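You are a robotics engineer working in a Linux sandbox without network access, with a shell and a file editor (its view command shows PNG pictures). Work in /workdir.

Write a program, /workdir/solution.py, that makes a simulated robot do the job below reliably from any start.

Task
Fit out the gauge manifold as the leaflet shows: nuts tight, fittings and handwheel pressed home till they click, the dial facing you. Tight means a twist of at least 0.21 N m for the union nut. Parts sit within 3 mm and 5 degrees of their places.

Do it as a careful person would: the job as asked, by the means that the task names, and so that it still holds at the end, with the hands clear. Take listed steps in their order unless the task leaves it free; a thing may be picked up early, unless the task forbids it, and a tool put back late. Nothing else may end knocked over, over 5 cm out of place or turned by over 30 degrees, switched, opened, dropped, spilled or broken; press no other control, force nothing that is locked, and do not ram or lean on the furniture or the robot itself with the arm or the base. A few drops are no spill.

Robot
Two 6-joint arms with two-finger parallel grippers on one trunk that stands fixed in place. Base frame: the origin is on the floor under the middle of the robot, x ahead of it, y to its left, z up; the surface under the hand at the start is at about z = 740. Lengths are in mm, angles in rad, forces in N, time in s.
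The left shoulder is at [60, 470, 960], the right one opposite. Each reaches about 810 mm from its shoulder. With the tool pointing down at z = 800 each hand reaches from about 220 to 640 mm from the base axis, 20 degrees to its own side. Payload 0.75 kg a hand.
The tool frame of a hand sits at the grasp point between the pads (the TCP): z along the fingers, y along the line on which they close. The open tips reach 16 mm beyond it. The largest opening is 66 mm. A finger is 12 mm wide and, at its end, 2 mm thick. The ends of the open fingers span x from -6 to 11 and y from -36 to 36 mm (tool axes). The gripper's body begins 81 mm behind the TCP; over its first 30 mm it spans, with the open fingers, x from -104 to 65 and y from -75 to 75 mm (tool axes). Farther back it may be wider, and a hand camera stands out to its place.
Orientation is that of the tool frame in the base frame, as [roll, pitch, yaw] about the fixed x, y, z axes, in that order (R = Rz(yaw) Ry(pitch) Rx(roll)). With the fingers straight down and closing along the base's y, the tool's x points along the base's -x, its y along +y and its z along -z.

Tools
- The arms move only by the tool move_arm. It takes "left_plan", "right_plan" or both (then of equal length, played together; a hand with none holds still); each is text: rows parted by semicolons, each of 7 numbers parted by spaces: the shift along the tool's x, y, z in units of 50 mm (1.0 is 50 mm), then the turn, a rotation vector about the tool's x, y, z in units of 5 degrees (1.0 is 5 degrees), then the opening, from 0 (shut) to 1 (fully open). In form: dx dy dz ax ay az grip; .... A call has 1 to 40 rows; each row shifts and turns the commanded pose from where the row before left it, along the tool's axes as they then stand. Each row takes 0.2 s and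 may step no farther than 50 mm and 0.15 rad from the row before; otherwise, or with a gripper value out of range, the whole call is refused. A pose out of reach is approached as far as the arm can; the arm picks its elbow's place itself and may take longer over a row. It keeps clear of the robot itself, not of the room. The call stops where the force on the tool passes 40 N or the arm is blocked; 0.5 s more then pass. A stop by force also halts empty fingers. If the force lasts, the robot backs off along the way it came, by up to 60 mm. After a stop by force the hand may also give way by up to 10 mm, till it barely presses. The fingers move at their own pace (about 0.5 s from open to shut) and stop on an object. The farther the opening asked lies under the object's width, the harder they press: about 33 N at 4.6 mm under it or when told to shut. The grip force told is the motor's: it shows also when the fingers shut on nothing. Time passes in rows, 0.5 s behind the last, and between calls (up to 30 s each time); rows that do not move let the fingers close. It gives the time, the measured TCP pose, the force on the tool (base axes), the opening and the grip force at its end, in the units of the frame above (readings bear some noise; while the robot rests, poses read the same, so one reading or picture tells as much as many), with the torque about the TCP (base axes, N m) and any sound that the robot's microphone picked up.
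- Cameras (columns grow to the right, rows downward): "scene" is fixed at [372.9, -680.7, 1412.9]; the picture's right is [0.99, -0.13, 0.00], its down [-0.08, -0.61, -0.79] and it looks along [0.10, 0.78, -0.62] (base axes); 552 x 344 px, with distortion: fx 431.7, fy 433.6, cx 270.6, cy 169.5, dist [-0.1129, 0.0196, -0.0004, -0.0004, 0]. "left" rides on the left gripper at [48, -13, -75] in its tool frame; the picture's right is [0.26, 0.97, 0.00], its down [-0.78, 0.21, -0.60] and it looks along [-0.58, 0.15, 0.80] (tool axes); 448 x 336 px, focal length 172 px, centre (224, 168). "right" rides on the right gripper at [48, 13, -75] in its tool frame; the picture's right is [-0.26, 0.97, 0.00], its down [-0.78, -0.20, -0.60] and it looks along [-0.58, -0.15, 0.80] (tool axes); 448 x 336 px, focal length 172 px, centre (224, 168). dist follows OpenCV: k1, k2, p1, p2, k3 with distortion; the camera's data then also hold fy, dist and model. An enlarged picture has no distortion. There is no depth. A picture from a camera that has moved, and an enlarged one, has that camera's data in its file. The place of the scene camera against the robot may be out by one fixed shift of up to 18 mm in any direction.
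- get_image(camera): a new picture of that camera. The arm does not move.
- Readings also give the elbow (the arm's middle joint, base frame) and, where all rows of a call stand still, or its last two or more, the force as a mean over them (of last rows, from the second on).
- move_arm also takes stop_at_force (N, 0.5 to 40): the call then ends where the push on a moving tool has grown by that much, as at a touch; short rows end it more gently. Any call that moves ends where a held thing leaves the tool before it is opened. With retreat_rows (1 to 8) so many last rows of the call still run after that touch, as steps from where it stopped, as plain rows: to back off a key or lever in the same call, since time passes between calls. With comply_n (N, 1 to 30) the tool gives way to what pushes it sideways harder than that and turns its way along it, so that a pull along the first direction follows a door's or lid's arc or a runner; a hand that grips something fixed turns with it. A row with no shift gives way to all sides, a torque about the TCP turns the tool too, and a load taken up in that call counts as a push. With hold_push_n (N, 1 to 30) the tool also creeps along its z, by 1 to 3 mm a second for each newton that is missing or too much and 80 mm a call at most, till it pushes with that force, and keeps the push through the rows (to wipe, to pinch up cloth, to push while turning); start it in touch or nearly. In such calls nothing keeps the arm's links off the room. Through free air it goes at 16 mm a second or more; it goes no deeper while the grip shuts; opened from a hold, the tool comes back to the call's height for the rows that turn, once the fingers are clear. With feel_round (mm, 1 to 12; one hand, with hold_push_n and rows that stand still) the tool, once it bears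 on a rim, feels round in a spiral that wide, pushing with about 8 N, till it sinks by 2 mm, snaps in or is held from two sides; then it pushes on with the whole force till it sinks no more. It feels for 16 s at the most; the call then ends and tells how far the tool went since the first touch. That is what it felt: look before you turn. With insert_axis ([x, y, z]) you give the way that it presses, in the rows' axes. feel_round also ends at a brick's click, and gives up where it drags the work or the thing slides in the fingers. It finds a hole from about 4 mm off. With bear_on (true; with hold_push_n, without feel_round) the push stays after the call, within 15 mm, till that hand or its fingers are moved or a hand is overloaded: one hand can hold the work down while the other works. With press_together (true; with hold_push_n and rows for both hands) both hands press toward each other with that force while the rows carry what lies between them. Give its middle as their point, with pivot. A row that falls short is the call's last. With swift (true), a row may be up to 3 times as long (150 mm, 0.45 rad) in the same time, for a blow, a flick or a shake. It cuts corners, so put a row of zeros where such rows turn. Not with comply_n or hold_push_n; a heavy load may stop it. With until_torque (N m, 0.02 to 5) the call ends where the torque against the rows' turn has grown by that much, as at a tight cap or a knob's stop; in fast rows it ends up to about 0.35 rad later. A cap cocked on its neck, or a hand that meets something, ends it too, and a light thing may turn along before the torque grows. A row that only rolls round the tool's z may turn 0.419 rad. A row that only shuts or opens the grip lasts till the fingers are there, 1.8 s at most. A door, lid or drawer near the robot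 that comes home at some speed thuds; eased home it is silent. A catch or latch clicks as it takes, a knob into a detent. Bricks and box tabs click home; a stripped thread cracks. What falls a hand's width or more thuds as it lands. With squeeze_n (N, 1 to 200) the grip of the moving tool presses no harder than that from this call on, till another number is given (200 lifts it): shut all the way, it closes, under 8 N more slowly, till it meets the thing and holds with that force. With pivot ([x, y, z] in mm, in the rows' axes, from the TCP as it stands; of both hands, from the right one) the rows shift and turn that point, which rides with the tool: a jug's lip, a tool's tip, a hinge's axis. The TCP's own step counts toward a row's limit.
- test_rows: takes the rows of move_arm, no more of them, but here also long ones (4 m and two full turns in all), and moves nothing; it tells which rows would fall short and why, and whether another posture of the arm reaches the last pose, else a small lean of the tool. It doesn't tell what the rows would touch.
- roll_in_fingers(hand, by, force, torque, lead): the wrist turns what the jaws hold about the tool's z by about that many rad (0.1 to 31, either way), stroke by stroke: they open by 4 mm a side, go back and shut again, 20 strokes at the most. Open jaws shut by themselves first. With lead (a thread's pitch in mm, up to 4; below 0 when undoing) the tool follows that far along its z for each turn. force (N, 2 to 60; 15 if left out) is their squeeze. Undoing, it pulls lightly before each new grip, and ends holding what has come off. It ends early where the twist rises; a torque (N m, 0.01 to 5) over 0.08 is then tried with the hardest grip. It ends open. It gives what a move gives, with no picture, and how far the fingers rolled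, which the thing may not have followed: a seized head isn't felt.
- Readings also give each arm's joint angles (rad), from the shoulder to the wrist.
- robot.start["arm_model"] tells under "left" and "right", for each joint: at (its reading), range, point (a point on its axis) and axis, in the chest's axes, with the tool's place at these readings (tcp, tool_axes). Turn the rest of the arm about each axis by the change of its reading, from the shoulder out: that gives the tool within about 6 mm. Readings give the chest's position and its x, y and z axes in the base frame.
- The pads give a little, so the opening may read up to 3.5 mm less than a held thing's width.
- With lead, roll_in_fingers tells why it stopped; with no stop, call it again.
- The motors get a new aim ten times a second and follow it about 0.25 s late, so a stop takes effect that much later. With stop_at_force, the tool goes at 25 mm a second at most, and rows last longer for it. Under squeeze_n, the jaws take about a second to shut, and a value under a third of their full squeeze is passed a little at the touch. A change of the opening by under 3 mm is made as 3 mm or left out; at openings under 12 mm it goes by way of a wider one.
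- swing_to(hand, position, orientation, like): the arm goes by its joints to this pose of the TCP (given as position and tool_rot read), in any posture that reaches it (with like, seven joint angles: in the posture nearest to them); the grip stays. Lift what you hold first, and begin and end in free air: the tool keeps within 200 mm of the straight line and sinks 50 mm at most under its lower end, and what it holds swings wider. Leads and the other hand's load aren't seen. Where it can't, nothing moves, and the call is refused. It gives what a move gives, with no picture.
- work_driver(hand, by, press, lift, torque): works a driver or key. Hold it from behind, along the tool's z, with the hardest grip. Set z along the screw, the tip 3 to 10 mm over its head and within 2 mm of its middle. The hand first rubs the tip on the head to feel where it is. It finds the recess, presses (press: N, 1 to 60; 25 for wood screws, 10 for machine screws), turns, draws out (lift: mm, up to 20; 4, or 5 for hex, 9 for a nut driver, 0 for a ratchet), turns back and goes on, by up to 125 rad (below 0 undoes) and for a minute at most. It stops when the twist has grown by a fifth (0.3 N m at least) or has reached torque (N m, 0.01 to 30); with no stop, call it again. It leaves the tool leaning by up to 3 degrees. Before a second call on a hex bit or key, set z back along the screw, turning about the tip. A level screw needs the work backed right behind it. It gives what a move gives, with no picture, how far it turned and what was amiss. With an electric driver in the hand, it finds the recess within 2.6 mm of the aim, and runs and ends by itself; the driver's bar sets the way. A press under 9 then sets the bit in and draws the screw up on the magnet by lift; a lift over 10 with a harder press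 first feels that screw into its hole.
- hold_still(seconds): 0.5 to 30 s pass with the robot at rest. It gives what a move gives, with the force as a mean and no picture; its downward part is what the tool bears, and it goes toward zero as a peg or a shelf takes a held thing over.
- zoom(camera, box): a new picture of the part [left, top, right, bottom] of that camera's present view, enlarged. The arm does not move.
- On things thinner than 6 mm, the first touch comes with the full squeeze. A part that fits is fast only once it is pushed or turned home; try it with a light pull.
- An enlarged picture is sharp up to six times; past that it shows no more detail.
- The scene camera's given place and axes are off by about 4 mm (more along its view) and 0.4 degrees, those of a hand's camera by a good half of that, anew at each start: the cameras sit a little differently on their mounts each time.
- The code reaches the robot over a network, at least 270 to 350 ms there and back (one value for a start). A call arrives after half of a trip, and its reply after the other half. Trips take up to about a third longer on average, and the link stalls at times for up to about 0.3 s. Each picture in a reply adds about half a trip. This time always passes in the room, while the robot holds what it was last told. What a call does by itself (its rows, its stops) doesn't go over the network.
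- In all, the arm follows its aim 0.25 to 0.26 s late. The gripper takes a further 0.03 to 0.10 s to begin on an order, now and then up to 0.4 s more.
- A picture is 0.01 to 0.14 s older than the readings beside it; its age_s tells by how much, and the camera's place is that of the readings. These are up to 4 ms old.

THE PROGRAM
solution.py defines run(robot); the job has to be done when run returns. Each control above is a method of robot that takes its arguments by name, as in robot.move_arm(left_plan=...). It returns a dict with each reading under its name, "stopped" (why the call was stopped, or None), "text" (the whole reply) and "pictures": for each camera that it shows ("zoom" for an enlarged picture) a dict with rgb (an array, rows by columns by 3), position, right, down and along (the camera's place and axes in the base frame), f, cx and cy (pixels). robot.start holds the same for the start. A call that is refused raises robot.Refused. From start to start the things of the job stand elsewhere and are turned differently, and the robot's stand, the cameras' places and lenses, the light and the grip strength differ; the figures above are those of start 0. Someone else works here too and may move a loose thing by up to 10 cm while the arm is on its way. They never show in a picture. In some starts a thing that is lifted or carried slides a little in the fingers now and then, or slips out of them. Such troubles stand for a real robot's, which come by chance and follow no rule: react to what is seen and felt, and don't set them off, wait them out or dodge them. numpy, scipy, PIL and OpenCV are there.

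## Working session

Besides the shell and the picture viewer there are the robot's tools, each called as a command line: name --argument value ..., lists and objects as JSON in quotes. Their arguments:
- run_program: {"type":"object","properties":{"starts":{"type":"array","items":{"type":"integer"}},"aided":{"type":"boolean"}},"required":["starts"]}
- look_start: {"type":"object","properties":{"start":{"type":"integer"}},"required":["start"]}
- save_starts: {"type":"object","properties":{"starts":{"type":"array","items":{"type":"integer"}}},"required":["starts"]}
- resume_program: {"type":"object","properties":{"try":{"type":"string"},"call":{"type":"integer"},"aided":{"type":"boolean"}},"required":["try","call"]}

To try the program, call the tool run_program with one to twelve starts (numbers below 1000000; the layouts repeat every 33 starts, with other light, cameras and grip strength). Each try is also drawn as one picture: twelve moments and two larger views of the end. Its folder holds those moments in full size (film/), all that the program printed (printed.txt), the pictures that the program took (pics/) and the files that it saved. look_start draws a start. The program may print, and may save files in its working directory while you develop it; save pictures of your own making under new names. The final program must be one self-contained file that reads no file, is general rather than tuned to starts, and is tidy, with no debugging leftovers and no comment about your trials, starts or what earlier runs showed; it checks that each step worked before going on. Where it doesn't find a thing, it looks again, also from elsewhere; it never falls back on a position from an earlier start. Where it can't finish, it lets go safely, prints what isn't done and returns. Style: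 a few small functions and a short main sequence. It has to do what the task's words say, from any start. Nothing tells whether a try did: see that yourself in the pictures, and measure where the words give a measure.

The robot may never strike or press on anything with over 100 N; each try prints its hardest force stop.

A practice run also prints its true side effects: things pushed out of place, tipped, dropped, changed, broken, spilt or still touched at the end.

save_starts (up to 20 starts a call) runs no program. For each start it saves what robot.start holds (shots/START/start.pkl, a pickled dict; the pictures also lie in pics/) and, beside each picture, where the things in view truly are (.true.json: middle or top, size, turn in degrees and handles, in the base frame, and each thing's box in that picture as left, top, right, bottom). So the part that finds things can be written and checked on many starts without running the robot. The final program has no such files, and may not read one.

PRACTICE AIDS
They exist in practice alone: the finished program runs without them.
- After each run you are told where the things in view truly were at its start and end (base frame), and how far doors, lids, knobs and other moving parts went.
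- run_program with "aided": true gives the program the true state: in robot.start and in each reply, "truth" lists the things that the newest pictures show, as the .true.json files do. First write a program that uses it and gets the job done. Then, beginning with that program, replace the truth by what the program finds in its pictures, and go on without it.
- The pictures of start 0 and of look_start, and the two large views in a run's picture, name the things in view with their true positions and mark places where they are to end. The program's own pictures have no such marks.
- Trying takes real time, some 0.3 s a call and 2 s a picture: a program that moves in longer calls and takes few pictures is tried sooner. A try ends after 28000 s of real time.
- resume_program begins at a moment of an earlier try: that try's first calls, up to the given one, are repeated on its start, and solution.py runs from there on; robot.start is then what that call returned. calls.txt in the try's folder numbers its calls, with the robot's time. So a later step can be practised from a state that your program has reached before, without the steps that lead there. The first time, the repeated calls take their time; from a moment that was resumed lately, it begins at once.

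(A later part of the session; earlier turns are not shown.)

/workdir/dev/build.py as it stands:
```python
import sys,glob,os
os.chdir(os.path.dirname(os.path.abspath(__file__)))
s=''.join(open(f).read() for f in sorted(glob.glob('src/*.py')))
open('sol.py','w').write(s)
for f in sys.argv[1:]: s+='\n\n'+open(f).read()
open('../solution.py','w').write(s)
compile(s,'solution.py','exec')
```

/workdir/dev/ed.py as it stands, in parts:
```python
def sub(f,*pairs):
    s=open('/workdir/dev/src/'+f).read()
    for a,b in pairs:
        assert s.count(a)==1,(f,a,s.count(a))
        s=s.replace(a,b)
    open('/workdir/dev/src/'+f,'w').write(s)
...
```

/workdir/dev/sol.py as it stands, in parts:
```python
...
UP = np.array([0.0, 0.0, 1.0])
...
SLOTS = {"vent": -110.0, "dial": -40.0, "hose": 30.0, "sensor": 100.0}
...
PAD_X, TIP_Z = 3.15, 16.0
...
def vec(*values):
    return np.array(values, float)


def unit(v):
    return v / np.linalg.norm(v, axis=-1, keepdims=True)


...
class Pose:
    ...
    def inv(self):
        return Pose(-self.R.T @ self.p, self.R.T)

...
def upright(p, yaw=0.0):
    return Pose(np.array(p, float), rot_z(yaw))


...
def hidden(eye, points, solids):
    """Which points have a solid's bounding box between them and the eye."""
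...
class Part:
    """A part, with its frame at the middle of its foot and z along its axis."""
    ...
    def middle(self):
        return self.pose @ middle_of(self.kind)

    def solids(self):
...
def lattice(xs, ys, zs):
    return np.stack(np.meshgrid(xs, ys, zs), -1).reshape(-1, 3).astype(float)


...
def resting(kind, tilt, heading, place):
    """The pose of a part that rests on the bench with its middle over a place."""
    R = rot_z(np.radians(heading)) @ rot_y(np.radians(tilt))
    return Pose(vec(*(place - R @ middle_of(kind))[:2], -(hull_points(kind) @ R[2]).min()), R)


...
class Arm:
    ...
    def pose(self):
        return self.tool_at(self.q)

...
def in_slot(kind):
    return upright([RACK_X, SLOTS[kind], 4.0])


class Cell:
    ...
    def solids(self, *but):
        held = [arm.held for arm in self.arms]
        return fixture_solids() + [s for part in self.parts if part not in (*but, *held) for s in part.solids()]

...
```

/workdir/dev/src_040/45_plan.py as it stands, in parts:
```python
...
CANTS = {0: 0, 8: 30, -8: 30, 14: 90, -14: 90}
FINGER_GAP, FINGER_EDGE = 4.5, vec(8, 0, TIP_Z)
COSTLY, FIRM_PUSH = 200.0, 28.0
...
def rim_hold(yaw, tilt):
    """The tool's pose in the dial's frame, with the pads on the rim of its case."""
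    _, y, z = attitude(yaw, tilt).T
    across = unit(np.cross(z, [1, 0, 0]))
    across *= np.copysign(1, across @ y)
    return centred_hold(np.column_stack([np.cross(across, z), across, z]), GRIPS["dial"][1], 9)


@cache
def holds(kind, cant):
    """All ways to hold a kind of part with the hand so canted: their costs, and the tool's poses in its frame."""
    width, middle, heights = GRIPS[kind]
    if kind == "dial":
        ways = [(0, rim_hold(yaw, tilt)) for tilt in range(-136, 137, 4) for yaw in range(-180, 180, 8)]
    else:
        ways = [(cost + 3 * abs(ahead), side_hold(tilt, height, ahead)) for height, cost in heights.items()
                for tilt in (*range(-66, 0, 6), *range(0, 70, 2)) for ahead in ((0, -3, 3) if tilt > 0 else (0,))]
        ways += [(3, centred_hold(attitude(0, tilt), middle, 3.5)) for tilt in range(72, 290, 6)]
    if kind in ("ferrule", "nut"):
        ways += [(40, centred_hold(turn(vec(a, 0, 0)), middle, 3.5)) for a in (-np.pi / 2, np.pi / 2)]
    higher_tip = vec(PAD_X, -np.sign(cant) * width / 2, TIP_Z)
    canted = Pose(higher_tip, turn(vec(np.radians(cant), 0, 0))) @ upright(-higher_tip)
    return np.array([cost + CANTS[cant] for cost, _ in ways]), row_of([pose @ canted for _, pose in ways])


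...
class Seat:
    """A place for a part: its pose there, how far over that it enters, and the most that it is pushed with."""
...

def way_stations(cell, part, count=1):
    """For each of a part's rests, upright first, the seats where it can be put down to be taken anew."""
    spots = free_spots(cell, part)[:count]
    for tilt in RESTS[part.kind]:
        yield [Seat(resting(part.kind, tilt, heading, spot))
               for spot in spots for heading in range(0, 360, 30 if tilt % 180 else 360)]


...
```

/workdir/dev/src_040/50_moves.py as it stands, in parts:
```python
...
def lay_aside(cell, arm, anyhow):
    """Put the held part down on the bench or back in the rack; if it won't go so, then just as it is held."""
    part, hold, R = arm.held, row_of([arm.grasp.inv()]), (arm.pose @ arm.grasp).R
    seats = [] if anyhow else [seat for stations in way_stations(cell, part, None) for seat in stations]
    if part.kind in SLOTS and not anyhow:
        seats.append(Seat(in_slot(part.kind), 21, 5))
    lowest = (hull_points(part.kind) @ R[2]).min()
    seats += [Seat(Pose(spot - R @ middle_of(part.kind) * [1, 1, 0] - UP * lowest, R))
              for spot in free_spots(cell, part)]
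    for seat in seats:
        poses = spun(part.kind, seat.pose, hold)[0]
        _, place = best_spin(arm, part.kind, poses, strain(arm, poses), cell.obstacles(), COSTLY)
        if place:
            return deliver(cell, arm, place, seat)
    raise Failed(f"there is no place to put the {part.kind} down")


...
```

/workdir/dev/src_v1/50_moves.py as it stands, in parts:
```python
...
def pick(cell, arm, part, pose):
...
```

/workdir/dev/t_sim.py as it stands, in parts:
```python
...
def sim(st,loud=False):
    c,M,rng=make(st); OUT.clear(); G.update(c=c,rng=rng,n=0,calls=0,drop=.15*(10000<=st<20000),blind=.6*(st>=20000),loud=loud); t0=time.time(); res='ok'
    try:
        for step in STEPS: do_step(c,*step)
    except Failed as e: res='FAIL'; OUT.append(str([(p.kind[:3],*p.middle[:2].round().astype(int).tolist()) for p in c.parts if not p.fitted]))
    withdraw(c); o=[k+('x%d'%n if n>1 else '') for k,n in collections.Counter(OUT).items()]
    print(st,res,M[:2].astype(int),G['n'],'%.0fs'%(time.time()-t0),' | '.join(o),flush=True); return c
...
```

```bash
cd /workdir; ls runs/040_start28/film; python3 -c "
import cv2,glob
for f in sorted(glob.glob('runs/040_start28/film/*')): print(f, cv2.imread(f).shape if f.endswith('png') or f.endswith('jpg') else '')
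print(cv2.imread('runs/040_start28/film.png').shape)"; cat dev/t_sim.py; cat dev/par.sh
```

```text
00_0s.png
01_60s.png
02_115s.png
03_174s.png
04_270s.png
05_428s.png
06_666s.png
07_867s.png
08_1065s.png
09_1245s.png
10_1533s.png
11_1821s.png
runs/040_start28/film/00_0s.png (400, 640, 3)
runs/040_start28/film/01_60s.png (400, 640, 3)
runs/040_start28/film/02_115s.png (400, 640, 3)
runs/040_start28/film/03_174s.png (400, 640, 3)
runs/040_start28/film/04_270s.png (400, 640, 3)
runs/040_start28/film/05_428s.png (400, 640, 3)
runs/040_start28/film/06_666s.png (400, 640, 3)
runs/040_start28/film/07_867s.png (400, 640, 3)
runs/040_start28/film/08_1065s.png (400, 640, 3)
runs/040_start28/film/09_1245s.png (400, 640, 3)
runs/040_start28/film/10_1533s.png (400, 640, 3)
runs/040_start28/film/11_1821s.png (400, 640, 3)
(1000, 1280, 3)
"""Kinematic dry run of the whole program (no physics, no vision): t_sim.py layout... ; layout>=100 = random mix; >=10000 also drops."""
from t_plan import *
import sol,collections
Fake.Refused=type("Refused",(Exception,),{})
POOL=None
def pool():
    global POOL
    if POOL is None:
        POOL=[layout(i) for i in range(20)]; POOL=[(M,[(p.kind,p.foot) for p in c.parts[4:]]) for c,M in POOL]
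    return POOL
def make(st):
    rng=np.random.default_rng(st)
    if st%20000<100:
        c,M=layout(st%20000)
    else:
        c,_=layout(0); M=pool()[rng.integers(20)][0]; c.parts=c.parts[:4]
        for a in c.arms: a.place_in(upright(M))
    while c.missing():
        kind=c.missing()[0]; M0,ps=pool()[rng.integers(20)]; f=ps[rng.integers(len(ps))][1]+np.r_[rng.normal(size=2)*12,0]
        r=SHAPES[kind][-1][-1]
        if distances(f+8*UP,c.solids()).min()>r+3 and distances(f+8*UP,c.solids()[len(fixture_solids()):]).min()>r+14 and 225<f[0]+M[0]<690 and f[0]<226 and -400<f[1]<226 and np.hypot(*(f+M)[:2])<720: c.parts.append(Part(kind,upright(f)))
    for a in c.arms:
        a.calibration[3:9]=np.radians(rng.normal(size=6)*[1,.6,.6,2,1.2,2]); a.q=a.joints_for(c.parked(a))
    c.active=c.arms[1]; return c,M,rng
OUT=[]; G={}
def drive(a,path,push=None,**k):
    Q=np.array(path); G['calls']+=1
    if len(Q):
        if Q[:,1].max()>1.2: OUT.append('LEAN%.2f'%Q[:,1].max())
        f,b=hand_points(round(a.width),a.side); d=clearance(forward(Q).shifted(SHOULDERS[a.name])@np.vstack([f,b]),[solid(-325,0,0,835,500,1000)]).min()
        if d<3: OUT.append('STAND%.0f'%d)
        if Q[:,4].min()<0.12: OUT.append('PITCH%.2f'%Q[:,4].min())
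        if np.abs(Q[:,[3,5]]).max()>3.0: OUT.append('ROLL')
        if np.abs(np.diff(np.vstack([a.q,Q]),axis=0)).max()>0.6: OUT.append('JUMP%.1f'%np.abs(np.diff(np.vstack([a.q,Q]),axis=0)).max())
        a.q=Q[-1]
    if a.held and G['drop'] and len(Q)>8 and G['rng'].random()<G['drop']:
        a.width=0; raise Upset('slip')
Arm.drive=drive
def grip(a,o):
    a.opening=a.width=o
    if o==0:
        p=min(G['c'].parts,key=lambda p:np.linalg.norm(p.pose@(UP*GRIPS[p.kind][1])-a.pose@PAD)+99*(p.fitted and p.kind!='nut')); a.width=GRIPS[p.kind][0]-1.5
        if p.kind!="dial" and abs(p.pose.R[:,2]@a.pose.R[:,1])>.9: a.width=2*GRIPS[p.kind][1]-1.5; OUT.append("ENDS")
Arm.reset_aim=lambda a:None; Arm.grip=grip; Arm.look_in_hand=lambda a:G['rng'].random()>=G['blind']; Arm.sight=lambda *a:None
def picture(a,*r):
    p=Picture(a.robot.start['pictures'][a.name],a.pose@a.eye) if not hasattr(a,'_p') else a._p; a._p=p; p.pose=a.pose@a.eye; return p
Arm.picture=picture
def look_at(c,a,p):
    return (~hidden((a.pose@a.eye).p,p.pose@hull_points(p.kind),c.solids(p,*[x for x in c.parts if np.linalg.norm(x.foot-p.foot)<12]))).mean()>0.3 or a.opening==66
Cell.look_at=look_at
def search(c):
    rng=G['rng']
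    for p in c.lost:
        for k in range(999):
            n=Part(p.kind,resting(p.kind,rng.choice(RESTS[p.kind]),rng.uniform(0,360),p.middle+np.r_[rng.normal(size=2)*(15+k/5),0]))
            if distances(n.pose@hull_points(p.kind),c.solids()).min()>1 and n.middle[0]<200: break
        c.parts.append(n); OUT.append('drop %s%s t%.0f'%(p.kind,n.middle[:2].round(),np.degrees(np.arccos(n.pose.R[2,2]))))
    c.lost=[]
Cell.search=search
def push_home(a,goal,point,seat,limit):
    a.go(goal); return not seat.clicks or limit>=32 or G['rng'].random()<.3
sol.push_home=push_home
def turn_stroke(a,nut,span,tw):
    start=a.pose; a.drive([a.joints_for(start.swung(nut.foot,-np.radians(d))) for d in np.linspace(0,span,20)]); tw+=[.5]; nut.foot[2]=TIGHT_NUT_Z; return span
sol.turn_stroke=turn_stroke
_i=Failed.__init__
def fi(s,*a): _i(s,*a); a[0]=='slip' or OUT.append('!'+a[0])
Failed.__init__=fi
_co=sol.carry_out
def co(c,k):
    G['n']+=1; S=c.obstacles(k.part); r=room_for(k.arm,row_of([k.pick,k.place]),opening_for(k.part.kind),S)
    if G['loud'] or abs(k.pick.R[2,1])>.1 and k.part.standing or r[0]<1.5 or r[1]<1 or k.arm.stretch(k.pick)>588 or k.arm.stretch(k.place)>580 or -k.pick.R[2,2]<.55 or k.part.kind in SLOTS and not k.seat.clicks:
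        OUT.append('%s%s %s c%.0f t%.0f/%.0f r%.1f/%.1f s%.0f/%.0f%s'%(k.part.kind[:3],k.part.middle[:2].round().astype(int).tolist(),k.arm.name[0],np.degrees(np.arcsin(k.pick.R[2,1])),*np.degrees(np.arccos([-k.pick.R[2,2],-k.place.R[2,2]])),*r,k.arm.stretch(k.pick),k.arm.stretch(k.place),'' if k.seat.entry else '>st'))
    return _co(c,k)
sol.carry_out=co
def sim(st,loud=False):
    c,M,rng=make(st); OUT.clear(); G.update(c=c,rng=rng,n=0,calls=0,drop=.15*(10000<=st<20000),blind=.6*(st>=20000),loud=loud); t0=time.time(); res='ok'
    try:
        for step in STEPS: do_step(c,*step)
    except Failed as e: res='FAIL'; OUT.append(str([(p.kind[:3],*p.middle[:2].round().astype(int).tolist()) for p in c.parts if not p.fitted]))
    withdraw(c); o=[k+('x%d'%n if n>1 else '') for k,n in collections.Counter(OUT).items()]
    print(st,res,M[:2].astype(int),G['n'],'%.0fs'%(time.time()-t0),' | '.join(o),flush=True); return c
if __name__=='__main__':
    for a in sys.argv[1:]:
        lo,hi=(list(map(int,a.split('-')))*2)[:2]
        for st in range(lo,hi+1): sim(st)
#!/bin/bash
export OMP_NUM_THREADS=1 OPENBLAS_NUM_THREADS=1
timeout 570 python3 t_sim.py $1 > /tmp/s1.txt 2>&1 &
timeout 570 python3 t_sim.py $2 > /tmp/s2.txt 2>&1; wait; cat /tmp/s1.txt /tmp/s2.txt | cut -c1-${3:-420}
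```

save_starts --starts '[20,21,22,23,24,25,26,27,28,29,30,31]'

```text
shots/20: start.pkl, pics/000_scene.true.json, pics/000_right.true.json, pics/000_left.true.json
shots/21: start.pkl, pics/000_scene.true.json, pics/000_right.true.json, pics/000_left.true.json
shots/22: start.pkl, pics/000_scene.true.json, pics/000_right.true.json, pics/000_left.true.json
shots/23: start.pkl, pics/000_scene.true.json, pics/000_right.true.json, pics/000_left.true.json
shots/24: start.pkl, pics/000_scene.true.json, pics/000_right.true.json, pics/000_left.true.json
shots/25: start.pkl, pics/000_scene.true.json, pics/000_right.true.json, pics/000_left.true.json
shots/26: start.pkl, pics/000_scene.true.json, pics/000_right.true.json, pics/000_left.true.json
shots/27: start.pkl, pics/000_scene.true.json, pics/000_right.true.json, pics/000_left.true.json
shots/28: start.pkl, pics/000_scene.true.json, pics/000_right.true.json, pics/000_left.true.json
shots/29: start.pkl, pics/000_scene.true.json, pics/000_right.true.json, pics/000_left.true.json
shots/30: start.pkl, pics/000_scene.true.json, pics/000_right.true.json, pics/000_left.true.json
shots/31: start.pkl, pics/000_scene.true.json, pics/000_right.true.json, pics/000_left.true.json
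```

```bash
cd /workdir; python3 -c "
import cv2,numpy as np
ims=[]
for s in (28,29,20,31):
    im=cv2.imread(f'runs/040_start{s}/film.png')[600:]; cv2.putText(im,str(s),(5,390),0,1,(0,0,255),2); ims.append(im)
cv2.imwrite('/tmp/a.png',np.vstack(ims))"; cat dev/t_plan.py
```

```text
import sys,json,time; sys.path.insert(0,'/workdir/dev')
from sol import *
import pickle
np.set_printoptions(precision=1,suppress=True,linewidth=170)
class Fake:
    def __init__(s,start): s.start=start
def layout(st):
    S=pickle.load(open(f'/workdir/shots/{st}/start.pkl','rb')); T={}
    for cam in('scene','left','right'):
        t=json.load(open(f'/workdir/shots/{st}/pics/000_{cam}.true.json'))
        for x in (t if isinstance(t,list) else t['things']): T[(x['name'],tuple(x['centre']))]=x
    T=list(T.values())
    for name,y in(('dial gauge',-40),('vent fitting',-110),('vacuum sensor',100)):
        d=[t for t in T if t['name']==name]
        if d: M=vec(d[0]['centre'][0]-110,d[0]['centre'][1]-y,740); break
    c=Cell(Fake(S))
    for a in c.arms: a.place_in(upright(M))
    for t in T:
        k=t['name'].split()[-1]
        if k in('ferrule','nut','handwheel'): c.parts.append(Part(k,upright([*(vec(*t['centre'])-M)[:2],0])))
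    return c,M
def desc(c,p,k):
    if not k.arm: return 'NONE'
    S=c.obstacles(p); w=opening_for(p.kind)
    return '%s c%.0f t%.0f r%.1f/%.1f'%(k.arm.name[0],k.cost,np.degrees(np.arccos(-k.pick.R[2,2])),room_for(k.arm,k.pick,w,S),room_for(k.arm,k.place,w,S))
if __name__=='__main__':
  for st in map(int,sys.argv[1:]):
    c,M=layout(st); out=[]; t0=time.time()
    for p in c.parts[4:]:
        k=plan_carry(c,p,upright([330-M[0],-M[1],60]))
        if k.cost>35: out.append(f'{p.kind}{p.foot[:2]} '+desc(c,p,k))
    print(st,M[:2],len(c.parts)-4,' | '.join(out),'%.0fs'%(time.time()-t0))
```

View /tmp/a.png

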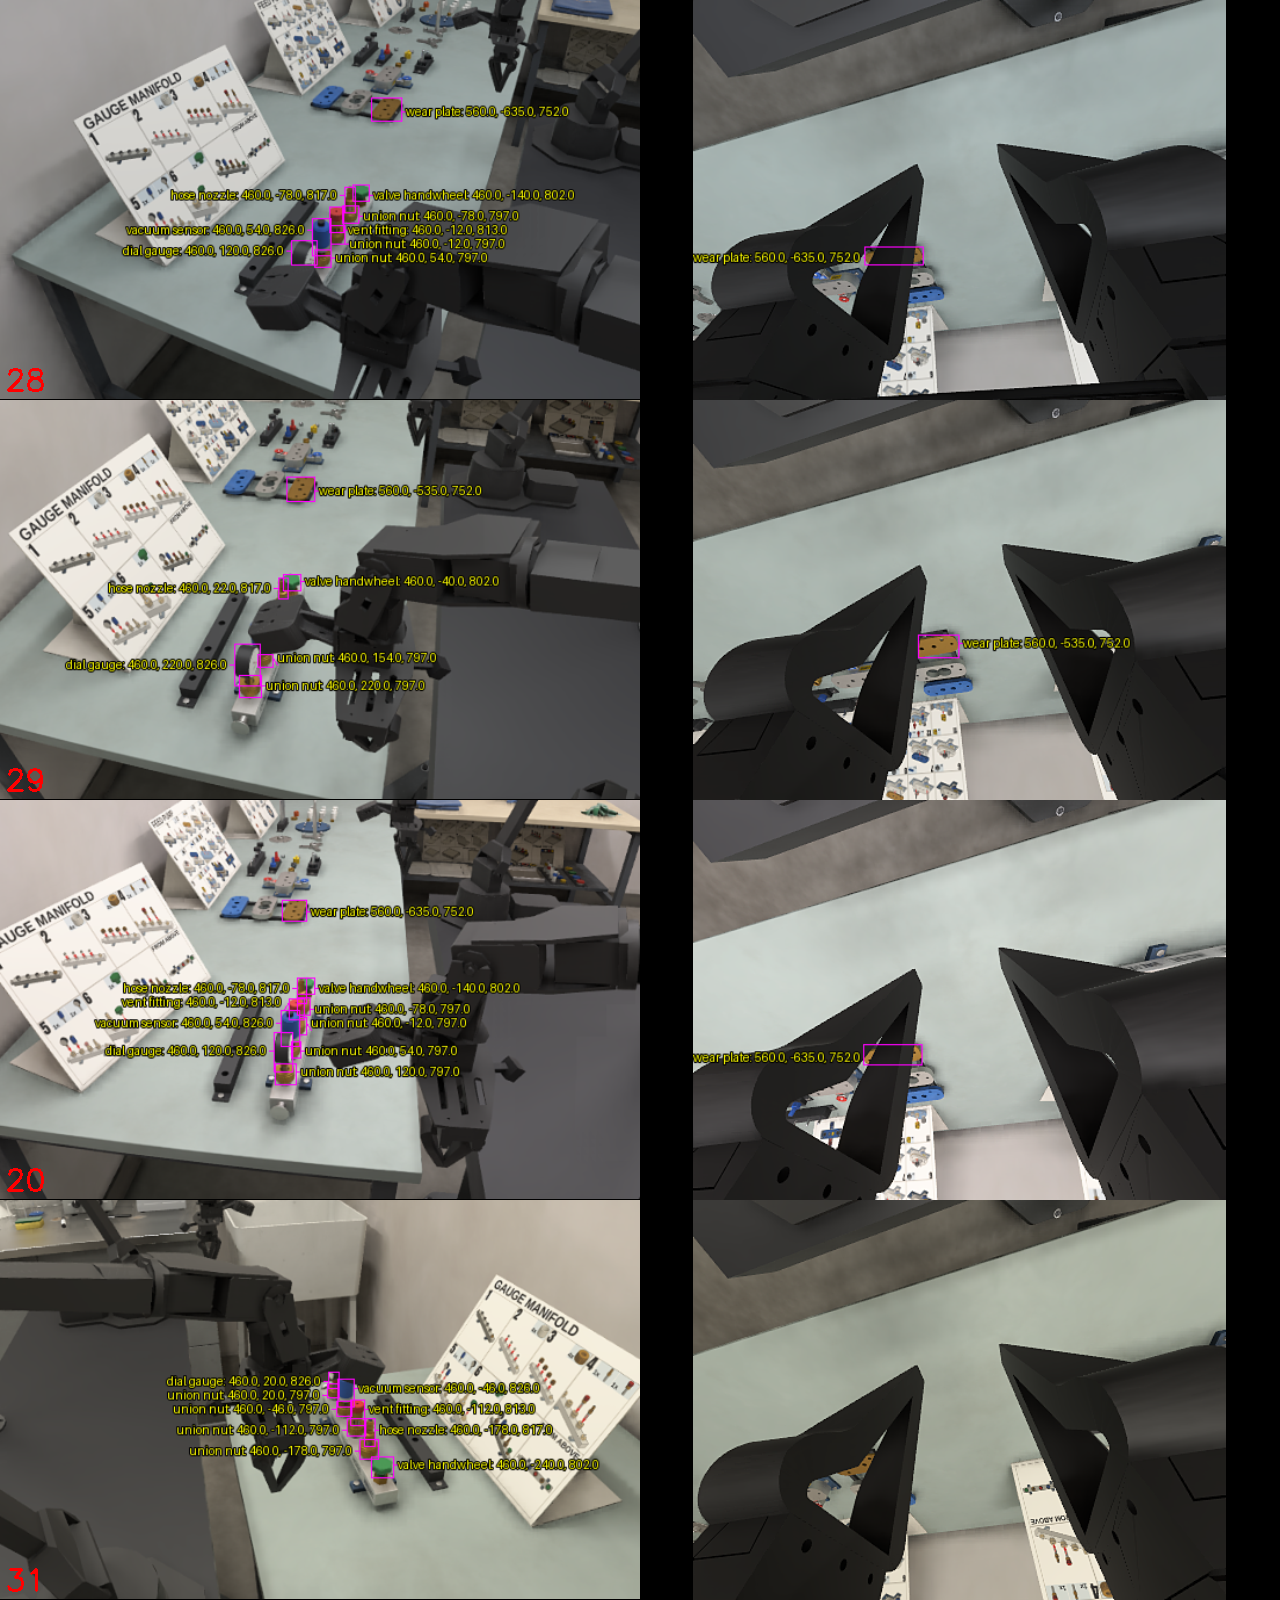

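```bash
cd /workdir; python3 -c "
import cv2,glob,numpy as np,os
ims=[]
for s in (28,29):
    fs=sorted([f for f in glob.glob(f'runs/040_start{s}/pics/*.png') if 'zoom' not in f],key=lambda f:int(os.path.basename(f).split('_')[0]))
    for f in fs[-6:-2:1][::1][-3:]:
        im=cv2.resize(cv2.rotate(cv2.imread(f),cv2.ROTATE_180),None,fx=1.3,fy=1.3); cv2.putText(im,f'{s} '+os.path.basename(f),(5,20),0,.7,(0,0,255),2); ims.append(im)
cv2.imwrite('/tmp/a.png',np.vstack([np.hstack(ims[:3]),np.hstack(ims[3:])]))"; cd dev; python3 build.py; md5sum ../solution.py; ./par.sh 20-25 26-31 600
```

```text
f346e93227eed1cc613605f019af3d58  ../solution.py
20 ok [460   0] 17 9s dia[110, -40] r c37 t44/44 r6.1/16.2 s529/572
21 ok [ 460 -100] 19 13s fer[44, 132] l c0 t16/16 r1.9/6.5 s589/468>st | dia[110, -40] r c15 t24/24 r20.0/20.0 s528/559 | dia[0, 120] l c-14 t20/20 r20.0/20.0 s540/540
22 ok [460 100] 22 16s nut[187, 77] l c0 t24/24 r1.4/10.6 s570/539 | dia[110, -40] l c-14 t28/28 r20.0/20.0 s563/384
23 ok [460   0] 20 13s dia[110, -40] r c37 t44/44 r6.1/16.2 s529/572
24 ok [410 -50] 18 11s dia[110, -40] r c19 t24/24 r20.0/20.0 s519/567
25 ok [460   0] 17 17s fer[49, -24] r c0 t16/16 r1.7/1.3 s588/555 | dia[110, -40] r c-12 t56/35 r4.0/0.8 s530/508>st | dia[-150, 0] l c-0 t38/52 r0.9/20.0 s483/422
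26 ok [ 460 -100] 16 14s nut[174, -63] r c0 t18/18 r2.2/12.0 s591/539 | dia[110, -40] r c15 t24/24 r20.0/20.0 s528/559
27 ok [460 100] 18 23s hos[110, 30] l c0 t44/46 r3.9/3.1 s478/472>st | nut[176, 0] l c0 t38/38 r0.6/8.1 s565/474 | dia[110, -40] l c-14 t28/28 r20.0/20.0 s563/384
28 ok [460   0] 20 20s dia[110, -40] r c37 t44/44 r6.1/16.2 s529/572
29 ok [460 100] 17 10s dia[110, -40] l c-14 t28/28 r20.0/20.0 s563/384
30 ok [460 100] 16 8s dia[110, -40] l c-14 t28/28 r20.0/20.0 s563/384
31 ok [ 460 -100] 27 36s dia[110, -40] r c-0 t36/54 r20.0/1.8 s508/416>st | nut[161, 13] r c0 t34/34 r0.8/10.5 s573/390 | dia[-150, 10] r c0 t46/44 r1.3/20.0 s403/547 | dia[0, 120] l c-14 t20/20 r20.0/20.0 s540/540
```

View /tmp/a.png

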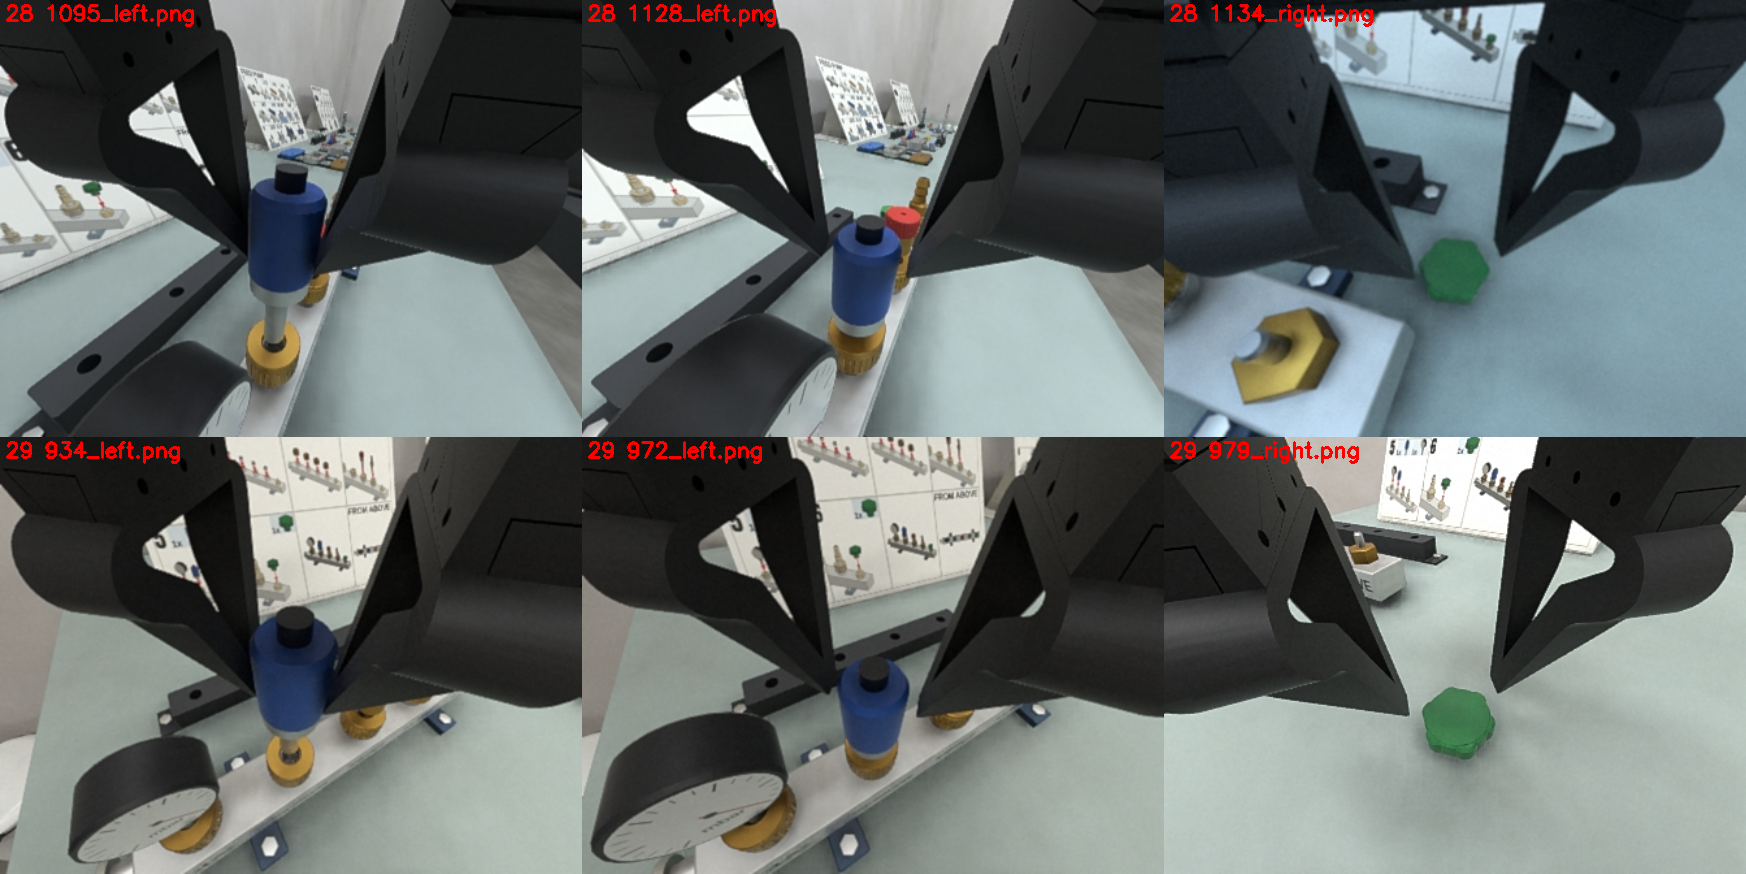

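```bash
cd /workdir/dev; cat > t_dial.py <<'E'
from t_sim import *
import t_sim
_c=sol.carry_out
def co(c,k):
    if k.part.kind=='dial':
        g=k.part.pose.inv()@k.pick; eye=(g@k.arm.mount).p
        stem=np.arange(0,40,2.)[:,None]*UP
        vis=(~hidden(eye,stem,Part('dial',upright([0,0,0])).solids()[1:])).mean()
        d=unit(eye-71.3*UP)
        D.append('%s>%s %s cost%.0f t%.0f/%.0f vis%.1f eye%s'%(k.part.middle[:2].round(),k.seat.pose.p[:2].round(),k.arm.name[0],k.cost,*np.degrees(np.arccos([-k.pick.R[2,2],-k.place.R[2,2]])),vis,(10*d).round()))
    return _c(c,k)
sol.carry_out=co; D=[]
import io,contextlib
for a in sys.argv[1:]:
    lo,hi=(list(map(int,a.split('-')))*2)[:2]
    for st in range(lo,hi+1):
        D.clear(); f=io.StringIO()
        with contextlib.redirect_stdout(f): sim(st)
        print(' '.join(f.getvalue().split()[:2]),' | '.join(D),flush=True)
E
export OMP_NUM_THREADS=1 OPENBLAS_NUM_THREADS=1; (timeout 570 python3 t_dial.py 0-15 > /tmp/d1.txt 2>&1 & timeout 570 python3 t_dial.py 16-31 > /tmp/d2.txt 2>&1; wait); cat /tmp/d1.txt /tmp/d2.txt
```

```text
0 ok [110. -40.]>[  0. 120.] r cost78 t44/44 vis0.9 eye[-8. -2.  5.] | [  0. 120.]>[  0. 120.] l cost4 t0/0 vis0.4 eye[-5. -1.  9.]
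1 ok [110. -40.]>[  0. 120.] l cost19 t8/8 vis0.6 eye[-6. -1.  8.]
2 ok [110. -40.]>[-192.   34.] r cost144 t36/54 vis0.0 eye[-1. -1. 10.] | [-150.   10.]>[  0. 120.] r cost77 t54/44 vis0.0 eye[-1. -6.  8.]
3 ok [110. -40.]>[  0. 120.] l cost46 t28/28 vis0.9 eye[-8.  0.  6.] | [  0. 120.]>[  0. 120.] l cost2 t0/0 vis0.5 eye[-5. -1.  9.]
4 ok [110. -40.]>[  0. 120.] l cost64 t32/32 vis0.9 eye[-8.  1.  6.]
5 ok [110. -40.]>[  0. 120.] r cost78 t44/44 vis0.9 eye[-8. -2.  5.]
6 ok [110. -40.]>[  0. 120.] r cost41 t24/24 vis0.8 eye[-7. -0.  7.]
7 ok [110. -40.]>[  0. 120.] l cost46 t28/28 vis0.9 eye[-8.  0.  6.]
8 ok [110. -40.]>[  0. 120.] l cost93 t44/44 vis0.9 eye[-8.  3.  5.] | [  0. 120.]>[  0. 120.] l cost7 t4/4 vis0.5 eye[-5. -1.  8.]
9 ok [110. -40.]>[  0. 120.] r cost78 t44/44 vis0.9 eye[-8. -2.  5.]
10 ok [110. -40.]>[  0. 120.] r cost78 t44/44 vis0.9 eye[-8. -2.  5.] | [  0. 120.]>[  0. 120.] l cost4 t0/0 vis0.5 eye[-5. -1.  9.]
11 ok [110. -40.]>[  0. 120.] l cost64 t32/32 vis0.9 eye[-8.  1.  6.]
12 ok [110. -40.]>[  0. 120.] r cost101 t56/56 vis0.9 eye[-8. -4.  5.] | [  0. 120.]>[  0. 120.] l cost17 t12/12 vis0.7 eye[-6. -1.  8.]
13 ok [110. -40.]>[  0. 120.] r cost78 t44/44 vis0.9 eye[-8. -3.  5.] | [  0. 120.]>[  0. 120.] l cost4 t0/0 vis0.5 eye[-5. -1.  9.]
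14 ok [110. -40.]>[  0. 120.] r cost78 t44/44 vis0.9 eye[-8. -2.  6.] | [  0. 120.]>[  0. 120.] l cost5 t0/0 vis0.4 eye[-5. -1.  9.]
15 ok [110. -40.]>[  0. 120.] r cost58 t32/32 vis0.8 eye[-8. -1.  6.]
16 ok [110. -40.]>[  0. 120.] l cost46 t28/28 vis0.9 eye[-8.  0.  6.]
17 ok [110. -40.]>[  0. 120.] r cost58 t32/32 vis0.8 eye[-8. -1.  6.] | [  0. 120.]>[  0. 120.] l cost18 t12/12 vis0.8 eye[-7. -1.  7.]
18 ok [110. -40.]>[  0. 120.] r cost41 t24/24 vis0.8 eye[-7. -1.  7.] | [  0. 120.]>[  0. 120.] l cost32 t20/20 vis0.8 eye[-7.  1.  7.]
19 ok [110. -40.]>[  0. 120.] l cost32 t16/16 vis0.8 eye[-7.  0.  7.]
20 ok [110. -40.]>[  0. 120.] r cost78 t44/44 vis0.9 eye[-8. -3.  5.]
21 ok [110. -40.]>[  0. 120.] r cost40 t24/24 vis0.8 eye[-7. -0.  7.] | [  0. 120.]>[  0. 120.] l cost31 t20/20 vis0.8 eye[-7.  0.  7.]
22 ok [110. -40.]>[  0. 120.] l cost46 t28/28 vis0.9 eye[-8.  0.  6.]
23 ok [110. -40.]>[  0. 120.] r cost78 t44/44 vis0.9 eye[-8. -2.  5.] | [  0. 120.]>[  0. 120.] l cost4 t0/0 vis0.4 eye[-5. -1.  9.] | [  0. 120.]>[  0. 120.] l cost10 t0/0 vis0.4 eye[5. 1. 9.]
24 ok [110. -40.]>[  0. 120.] r cost46 t24/24 vis0.8 eye[-7. -1.  7.] | [  0. 120.]>[  0. 120.] l cost5 t0/0 vis0.4 eye[-5. -1.  9.]
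25 ok [110. -40.]>[-102.   -0.] r cost154 t56/35 vis0.3 eye[-4. -3.  8.] | [-150.    0.]>[  0. 120.] l cost75 t38/52 vis0.1 eye[-4.  1.  9.] | [  0. 120.]>[  0. 120.] l cost5 t0/0 vis0.5 eye[-5. -1.  9.] | [  0. 120.]>[  0. 120.] l cost10 t0/0 vis0.5 eye[5. 1. 9.]
26 ok [110. -40.]>[  0. 120.] r cost41 t24/24 vis0.8 eye[-7. -0.  7.]
27 ok [110. -40.]>[  0. 120.] l cost46 t28/28 vis0.8 eye[-8.  0.  6.]
28 ok [110. -40.]>[  0. 120.] r cost78 t44/44 vis0.9 eye[-8. -2.  5.]
29 ok [110. -40.]>[  0. 120.] l cost46 t28/28 vis0.8 eye[-8.  0.  6.]
30 ok [110. -40.]>[  0. 120.] l cost46 t28/28 vis0.9 eye[-8.  0.  6.]
31 ok [110. -40.]>[-174.   52.] r cost139 t36/54 vis0.0 eye[-1. -1. 10.] | [-150.   10.]>[  0. 120.] r cost71 t46/44 vis1.0 eye[-9.  1.  3.] | [  0. 120.]>[  0. 120.] l cost31 t20/20 vis0.8 eye[-7.  1.  7.]
```

```bash
cd /workdir/dev; cat > /tmp/e.py <<'E'
from ed import *
sub('src/45_plan.py',
('''@cache
def holds(kind, cant):''','''def blindness(hold):
    """A cost for a hold on the dial whose case hides its stem, as only the stem shows how it is turned."""
    stem = lattice([0], [0], np.arange(0, 40, 2))
    return 100 * hidden(hold @ HAND_CAMERA, stem, Part("dial", upright([0, 0, 0])).solids()[1:]).mean() ** 3


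@cache
def holds(kind, cant):'''),
('''        ways = [(0, rim_hold(yaw, tilt)) for tilt in range(-136, 137, 4) for yaw in range(-180, 180, 8)]
''','''        poses = [rim_hold(yaw, tilt) for tilt in range(-136, 137, 4) for yaw in range(-180, 180, 8)]
        ways = [(blindness(pose), pose) for pose in poses]
'''),
('FINGER_GAP, FINGER_EDGE = 4.5, vec(8, 0, TIP_Z)','FINGER_GAP, FINGER_EDGE, HAND_CAMERA = 4.5, vec(8, 0, TIP_Z), vec(48, 0, -75)'),
('''def way_stations(cell, part, count=1):
    """For each of a part's rests, upright first, the seats where it can be put down to be taken anew."""''',
'''def way_stations(cell, part, count=1, share=1.0):
    """For each of a part's rests, or a share of that tilt, the seats where it can be put down to be taken anew."""'''),
('yield [Seat(resting(part.kind, tilt, heading, spot))','yield [Seat(resting(part.kind, share * tilt, heading, spot))'))
sub('src/50_moves.py',
('''    """Put the held part down on the bench or back in the rack; if it won't go so, then just as it is held."""''',
'''    """Put the held part down on the bench: at rest, else a fitting at a slant, else just as it is held."""'''),
('''    seats = [] if anyhow else [seat for stations in way_stations(cell, part, None) for seat in stations]
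    if part.kind in SLOTS and not anyhow:
        seats.append(Seat(in_slot(part.kind), 21, 5))
''','''    shares = [] if anyhow else [1, 0.85, 0.7, 0.55] if part.kind in SLOTS else [1]
    seats = [seat for share in shares for stations in way_stations(cell, part, None, share) for seat in stations]
'''))
E
PYTHONPATH=. python3 /tmp/e.py; python3 build.py; export OMP_NUM_THREADS=1 OPENBLAS_NUM_THREADS=1; (timeout 570 python3 t_dial.py 0-15 > /tmp/d1.txt 2>&1 & timeout 570 python3 t_dial.py 16-31 > /tmp/d2.txt 2>&1; wait); cat /tmp/d1.txt /tmp/d2.txt
```

```text
0 ok [110. -40.]>[  0. 120.] r cost78 t44/44 vis0.9 eye[-8. -2.  5.] | [  0. 120.]>[  0. 120.] l cost4 t0/0 vis0.4 eye[-5. -1.  9.]
1 ok [110. -40.]>[  0. 120.] l cost19 t8/8 vis0.6 eye[-6. -1.  8.]
2 ok [110. -40.]>[-192.   34.] r cost144 t36/54 vis0.0 eye[-1. -1. 10.] | [-150.   10.]>[  0. 120.] r cost77 t54/44 vis0.0 eye[-1. -6.  8.]
3 ok [110. -40.]>[  0. 120.] l cost46 t28/28 vis0.9 eye[-8.  0.  6.] | [  0. 120.]>[  0. 120.] l cost2 t0/0 vis0.5 eye[-5. -1.  9.]
4 ok [110. -40.]>[  0. 120.] l cost64 t32/32 vis0.9 eye[-8.  1.  6.]
5 ok [110. -40.]>[  0. 120.] r cost78 t44/44 vis0.9 eye[-8. -2.  5.]
6 ok [110. -40.]>[  0. 120.] r cost41 t24/24 vis0.8 eye[-7. -0.  7.]
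7 ok [110. -40.]>[  0. 120.] l cost46 t28/28 vis0.9 eye[-8.  0.  6.]
8 ok [110. -40.]>[  0. 120.] l cost93 t44/44 vis0.9 eye[-8.  3.  5.] | [  0. 120.]>[  0. 120.] l cost7 t4/4 vis0.5 eye[-5. -1.  8.]
9 ok [110. -40.]>[  0. 120.] r cost78 t44/44 vis0.9 eye[-8. -2.  5.]
10 ok [110. -40.]>[  0. 120.] r cost78 t44/44 vis0.9 eye[-8. -2.  5.] | [  0. 120.]>[  0. 120.] l cost4 t0/0 vis0.5 eye[-5. -1.  9.]
11 ok [110. -40.]>[  0. 120.] l cost64 t32/32 vis0.9 eye[-8.  1.  6.]
12 ok [110. -40.]>[  0. 120.] r cost101 t56/56 vis0.9 eye[-8. -4.  5.] | [  0. 120.]>[  0. 120.] l cost17 t12/12 vis0.7 eye[-6. -1.  8.]
13 ok [110. -40.]>[  0. 120.] r cost78 t44/44 vis0.9 eye[-8. -3.  5.] | [  0. 120.]>[  0. 120.] l cost4 t0/0 vis0.5 eye[-5. -1.  9.]
14 ok [110. -40.]>[  0. 120.] r cost78 t44/44 vis0.9 eye[-8. -2.  6.] | [  0. 120.]>[  0. 120.] l cost5 t0/0 vis0.4 eye[-5. -1.  9.]
15 ok [110. -40.]>[  0. 120.] r cost58 t32/32 vis0.8 eye[-8. -1.  6.]
16 ok [110. -40.]>[  0. 120.] l cost46 t28/28 vis0.9 eye[-8.  0.  6.]
17 ok [110. -40.]>[  0. 120.] r cost58 t32/32 vis0.8 eye[-8. -1.  6.] | [  0. 120.]>[  0. 120.] l cost18 t12/12 vis0.8 eye[-7. -1.  7.]
18 ok [110. -40.]>[  0. 120.] r cost41 t24/24 vis0.8 eye[-7. -1.  7.] | [  0. 120.]>[  0. 120.] l cost32 t20/20 vis0.8 eye[-7.  1.  7.]
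19 ok [110. -40.]>[  0. 120.] l cost32 t16/16 vis0.8 eye[-7.  0.  7.]
20 ok [110. -40.]>[  0. 120.] r cost78 t44/44 vis0.9 eye[-8. -3.  5.]
21 ok [110. -40.]>[  0. 120.] r cost40 t24/24 vis0.8 eye[-7. -0.  7.] | [  0. 120.]>[  0. 120.] l cost31 t20/20 vis0.8 eye[-7.  0.  7.]
22 ok [110. -40.]>[  0. 120.] l cost46 t28/28 vis0.9 eye[-8.  0.  6.]
23 ok [110. -40.]>[  0. 120.] r cost78 t44/44 vis0.9 eye[-8. -2.  5.] | [  0. 120.]>[  0. 120.] l cost4 t0/0 vis0.4 eye[-5. -1.  9.] | [  0. 120.]>[  0. 120.] l cost10 t0/0 vis0.4 eye[5. 1. 9.]
24 ok [110. -40.]>[  0. 120.] r cost46 t24/24 vis0.8 eye[-7. -1.  7.] | [  0. 120.]>[  0. 120.] l cost5 t0/0 vis0.4 eye[-5. -1.  9.]
25 ok [110. -40.]>[-102.   -0.] r cost154 t56/35 vis0.3 eye[-4. -3.  8.] | [-150.    0.]>[  0. 120.] l cost75 t38/52 vis0.1 eye[-4.  1.  9.] | [  0. 120.]>[  0. 120.] l cost5 t0/0 vis0.5 eye[-5. -1.  9.] | [  0. 120.]>[  0. 120.] l cost10 t0/0 vis0.5 eye[5. 1. 9.]
26 ok [110. -40.]>[  0. 120.] r cost41 t24/24 vis0.8 eye[-7. -0.  7.]
27 ok [110. -40.]>[  0. 120.] l cost46 t28/28 vis0.8 eye[-8.  0.  6.]
28 ok [110. -40.]>[  0. 120.] r cost78 t44/44 vis0.9 eye[-8. -2.  5.]
29 ok [110. -40.]>[  0. 120.] l cost46 t28/28 vis0.8 eye[-8.  0.  6.]
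30 ok [110. -40.]>[  0. 120.] l cost46 t28/28 vis0.9 eye[-8.  0.  6.]
31 ok [110. -40.]>[-174.   52.] r cost139 t36/54 vis0.0 eye[-1. -1. 10.] | [-150.   10.]>[  0. 120.] r cost71 t46/44 vis1.0 eye[-9.  1.  3.] | [  0. 120.]>[  0. 120.] l cost31 t20/20 vis0.8 eye[-7.  1.  7.]Traceback (most recent call last):
  File "/tmp/e.py", line 2, in <module>
    sub('src/45_plan.py',
    ~~~^^^^^^^^^^^^^^^^^^
    ('''@cache
    ^^^^^^^^^^
    ...<16 lines>...
        """For each of a part's rests, or a share of that tilt, the seats where it can be put down to be taken anew."""'''),
        ^^^^^^^^^^^^^^^^^^^^^^^^^^^^^^^^^^^^^^^^^^^^^^^^^^^^^^^^^^^^^^^^^^^^^^^^^^^^^^^^^^^^^^^^^^^^^^^^^^^^^^^^^^^^^^^^^^^^
    ('yield [Seat(resting(part.kind, tilt, heading, spot))','yield [Seat(resting(part.kind, share * tilt, heading, spot))'))
    ^^^^^^^^^^^^^^^^^^^^^^^^^^^^^^^^^^^^^^^^^^^^^^^^^^^^^^^^^^^^^^^^^^^^^^^^^^^^^^^^^^^^^^^^^^^^^^^^^^^^^^^^^^^^^^^^^^^^^^^^
  File "/workdir/dev/ed.py", line 2, in sub
    s=open('/workdir/dev/src/'+f).read()
      ~~~~^^^^^^^^^^^^^^^^^^^^^^^
FileNotFoundError: [Errno 2] No such file or directory: '/workdir/dev/src/src/45_plan.py'
```

```bash
cd /workdir/dev; sed -i "s#'src/#'#" /tmp/e.py; PYTHONPATH=. python3 /tmp/e.py && python3 build.py && export OMP_NUM_THREADS=1 OPENBLAS_NUM_THREADS=1 && (timeout 570 python3 t_dial.py 0-3 8 12 23 > /tmp/d1.txt 2>&1 & timeout 570 python3 t_dial.py 24-25 31 17 > /tmp/d2.txt 2>&1; wait); cat /tmp/d1.txt /tmp/d2.txt
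```

```text
0 ok [110. -40.]>[  0. 120.] r cost78 t44/44 vis0.9 eye[-8. -2.  5.] | [  0. 120.]>[  0. 120.] l cost16 t8/8 vis0.7 eye[-6. -1.  8.]
1 ok [110. -40.]>[  0. 120.] l cost22 t12/12 vis0.7 eye[-6. -1.  8.]
2 ok [110. -40.]>[-174.   52.] r cost155 t44/46 vis1.0 eye[-9.  1.  3.] | [-150.   10.]>[  0. 120.] r cost85 t36/56 vis1.0 eye[-10.   1.   2.]
3 ok [110. -40.]>[  0. 120.] l cost46 t28/28 vis0.9 eye[-8.  0.  6.] | [  0. 120.]>[  0. 120.] l cost15 t8/8 vis0.7 eye[-6. -1.  8.]
8 ok [110. -40.]>[  0. 120.] l cost93 t44/44 vis0.9 eye[-8.  3.  5.] | [  0. 120.]>[  0. 120.] l cost16 t8/8 vis0.6 eye[-6. -1.  8.]
12 ok [110. -40.]>[  0. 120.] r cost101 t56/56 vis0.9 eye[-8. -4.  5.] | [  0. 120.]>[  0. 120.] l cost20 t12/12 vis0.7 eye[-6. -1.  8.]
23 ok [110. -40.]>[  0. 120.] r cost78 t44/44 vis0.9 eye[-8. -2.  5.] | [  0. 120.]>[  0. 120.] l cost16 t8/8 vis0.7 eye[-6. -1.  8.] | [  0. 120.]>[  0. 120.] l cost26 t4/4 vis0.6 eye[5. 2. 8.]
24 ok [110. -40.]>[  0. 120.] r cost47 t28/28 vis0.8 eye[-7. -1.  7.] | [  0. 120.]>[  0. 120.] l cost17 t8/8 vis0.7 eye[-6. -1.  8.]
25 ok [110. -40.]>[-174.  -42.] l cost167 t60/36 vis1.0 eye[-10.  -1.   2.] | [-150.    0.]>[  0. 120.] l cost71 t46/44 vis1.0 eye[-9. -1.  3.] | [  0. 120.]>[  0. 120.] l cost17 t8/8 vis0.7 eye[-6. -1.  8.] | [  0. 120.]>[  0. 120.] l cost26 t4/4 vis0.6 eye[5. 2. 8.]
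31 ok [110. -40.]>[-174.   52.] r cost141 t44/46 vis1.0 eye[-9.  1.  3.] | [-150.   10.]>[  0. 120.] r cost71 t46/44 vis1.0 eye[-9.  1.  3.] | [  0. 120.]>[  0. 120.] l cost32 t20/20 vis0.8 eye[-7.  0.  7.]
17 ok [110. -40.]>[  0. 120.] r cost58 t32/32 vis0.8 eye[-8. -1.  6.] | [  0. 120.]>[  0. 120.] l cost20 t12/12 vis0.8 eye[-7. -1.  7.]
```

```bash
cd /workdir/dev; python3 build.py xh.py xt.py
```

```text
(no output)
```

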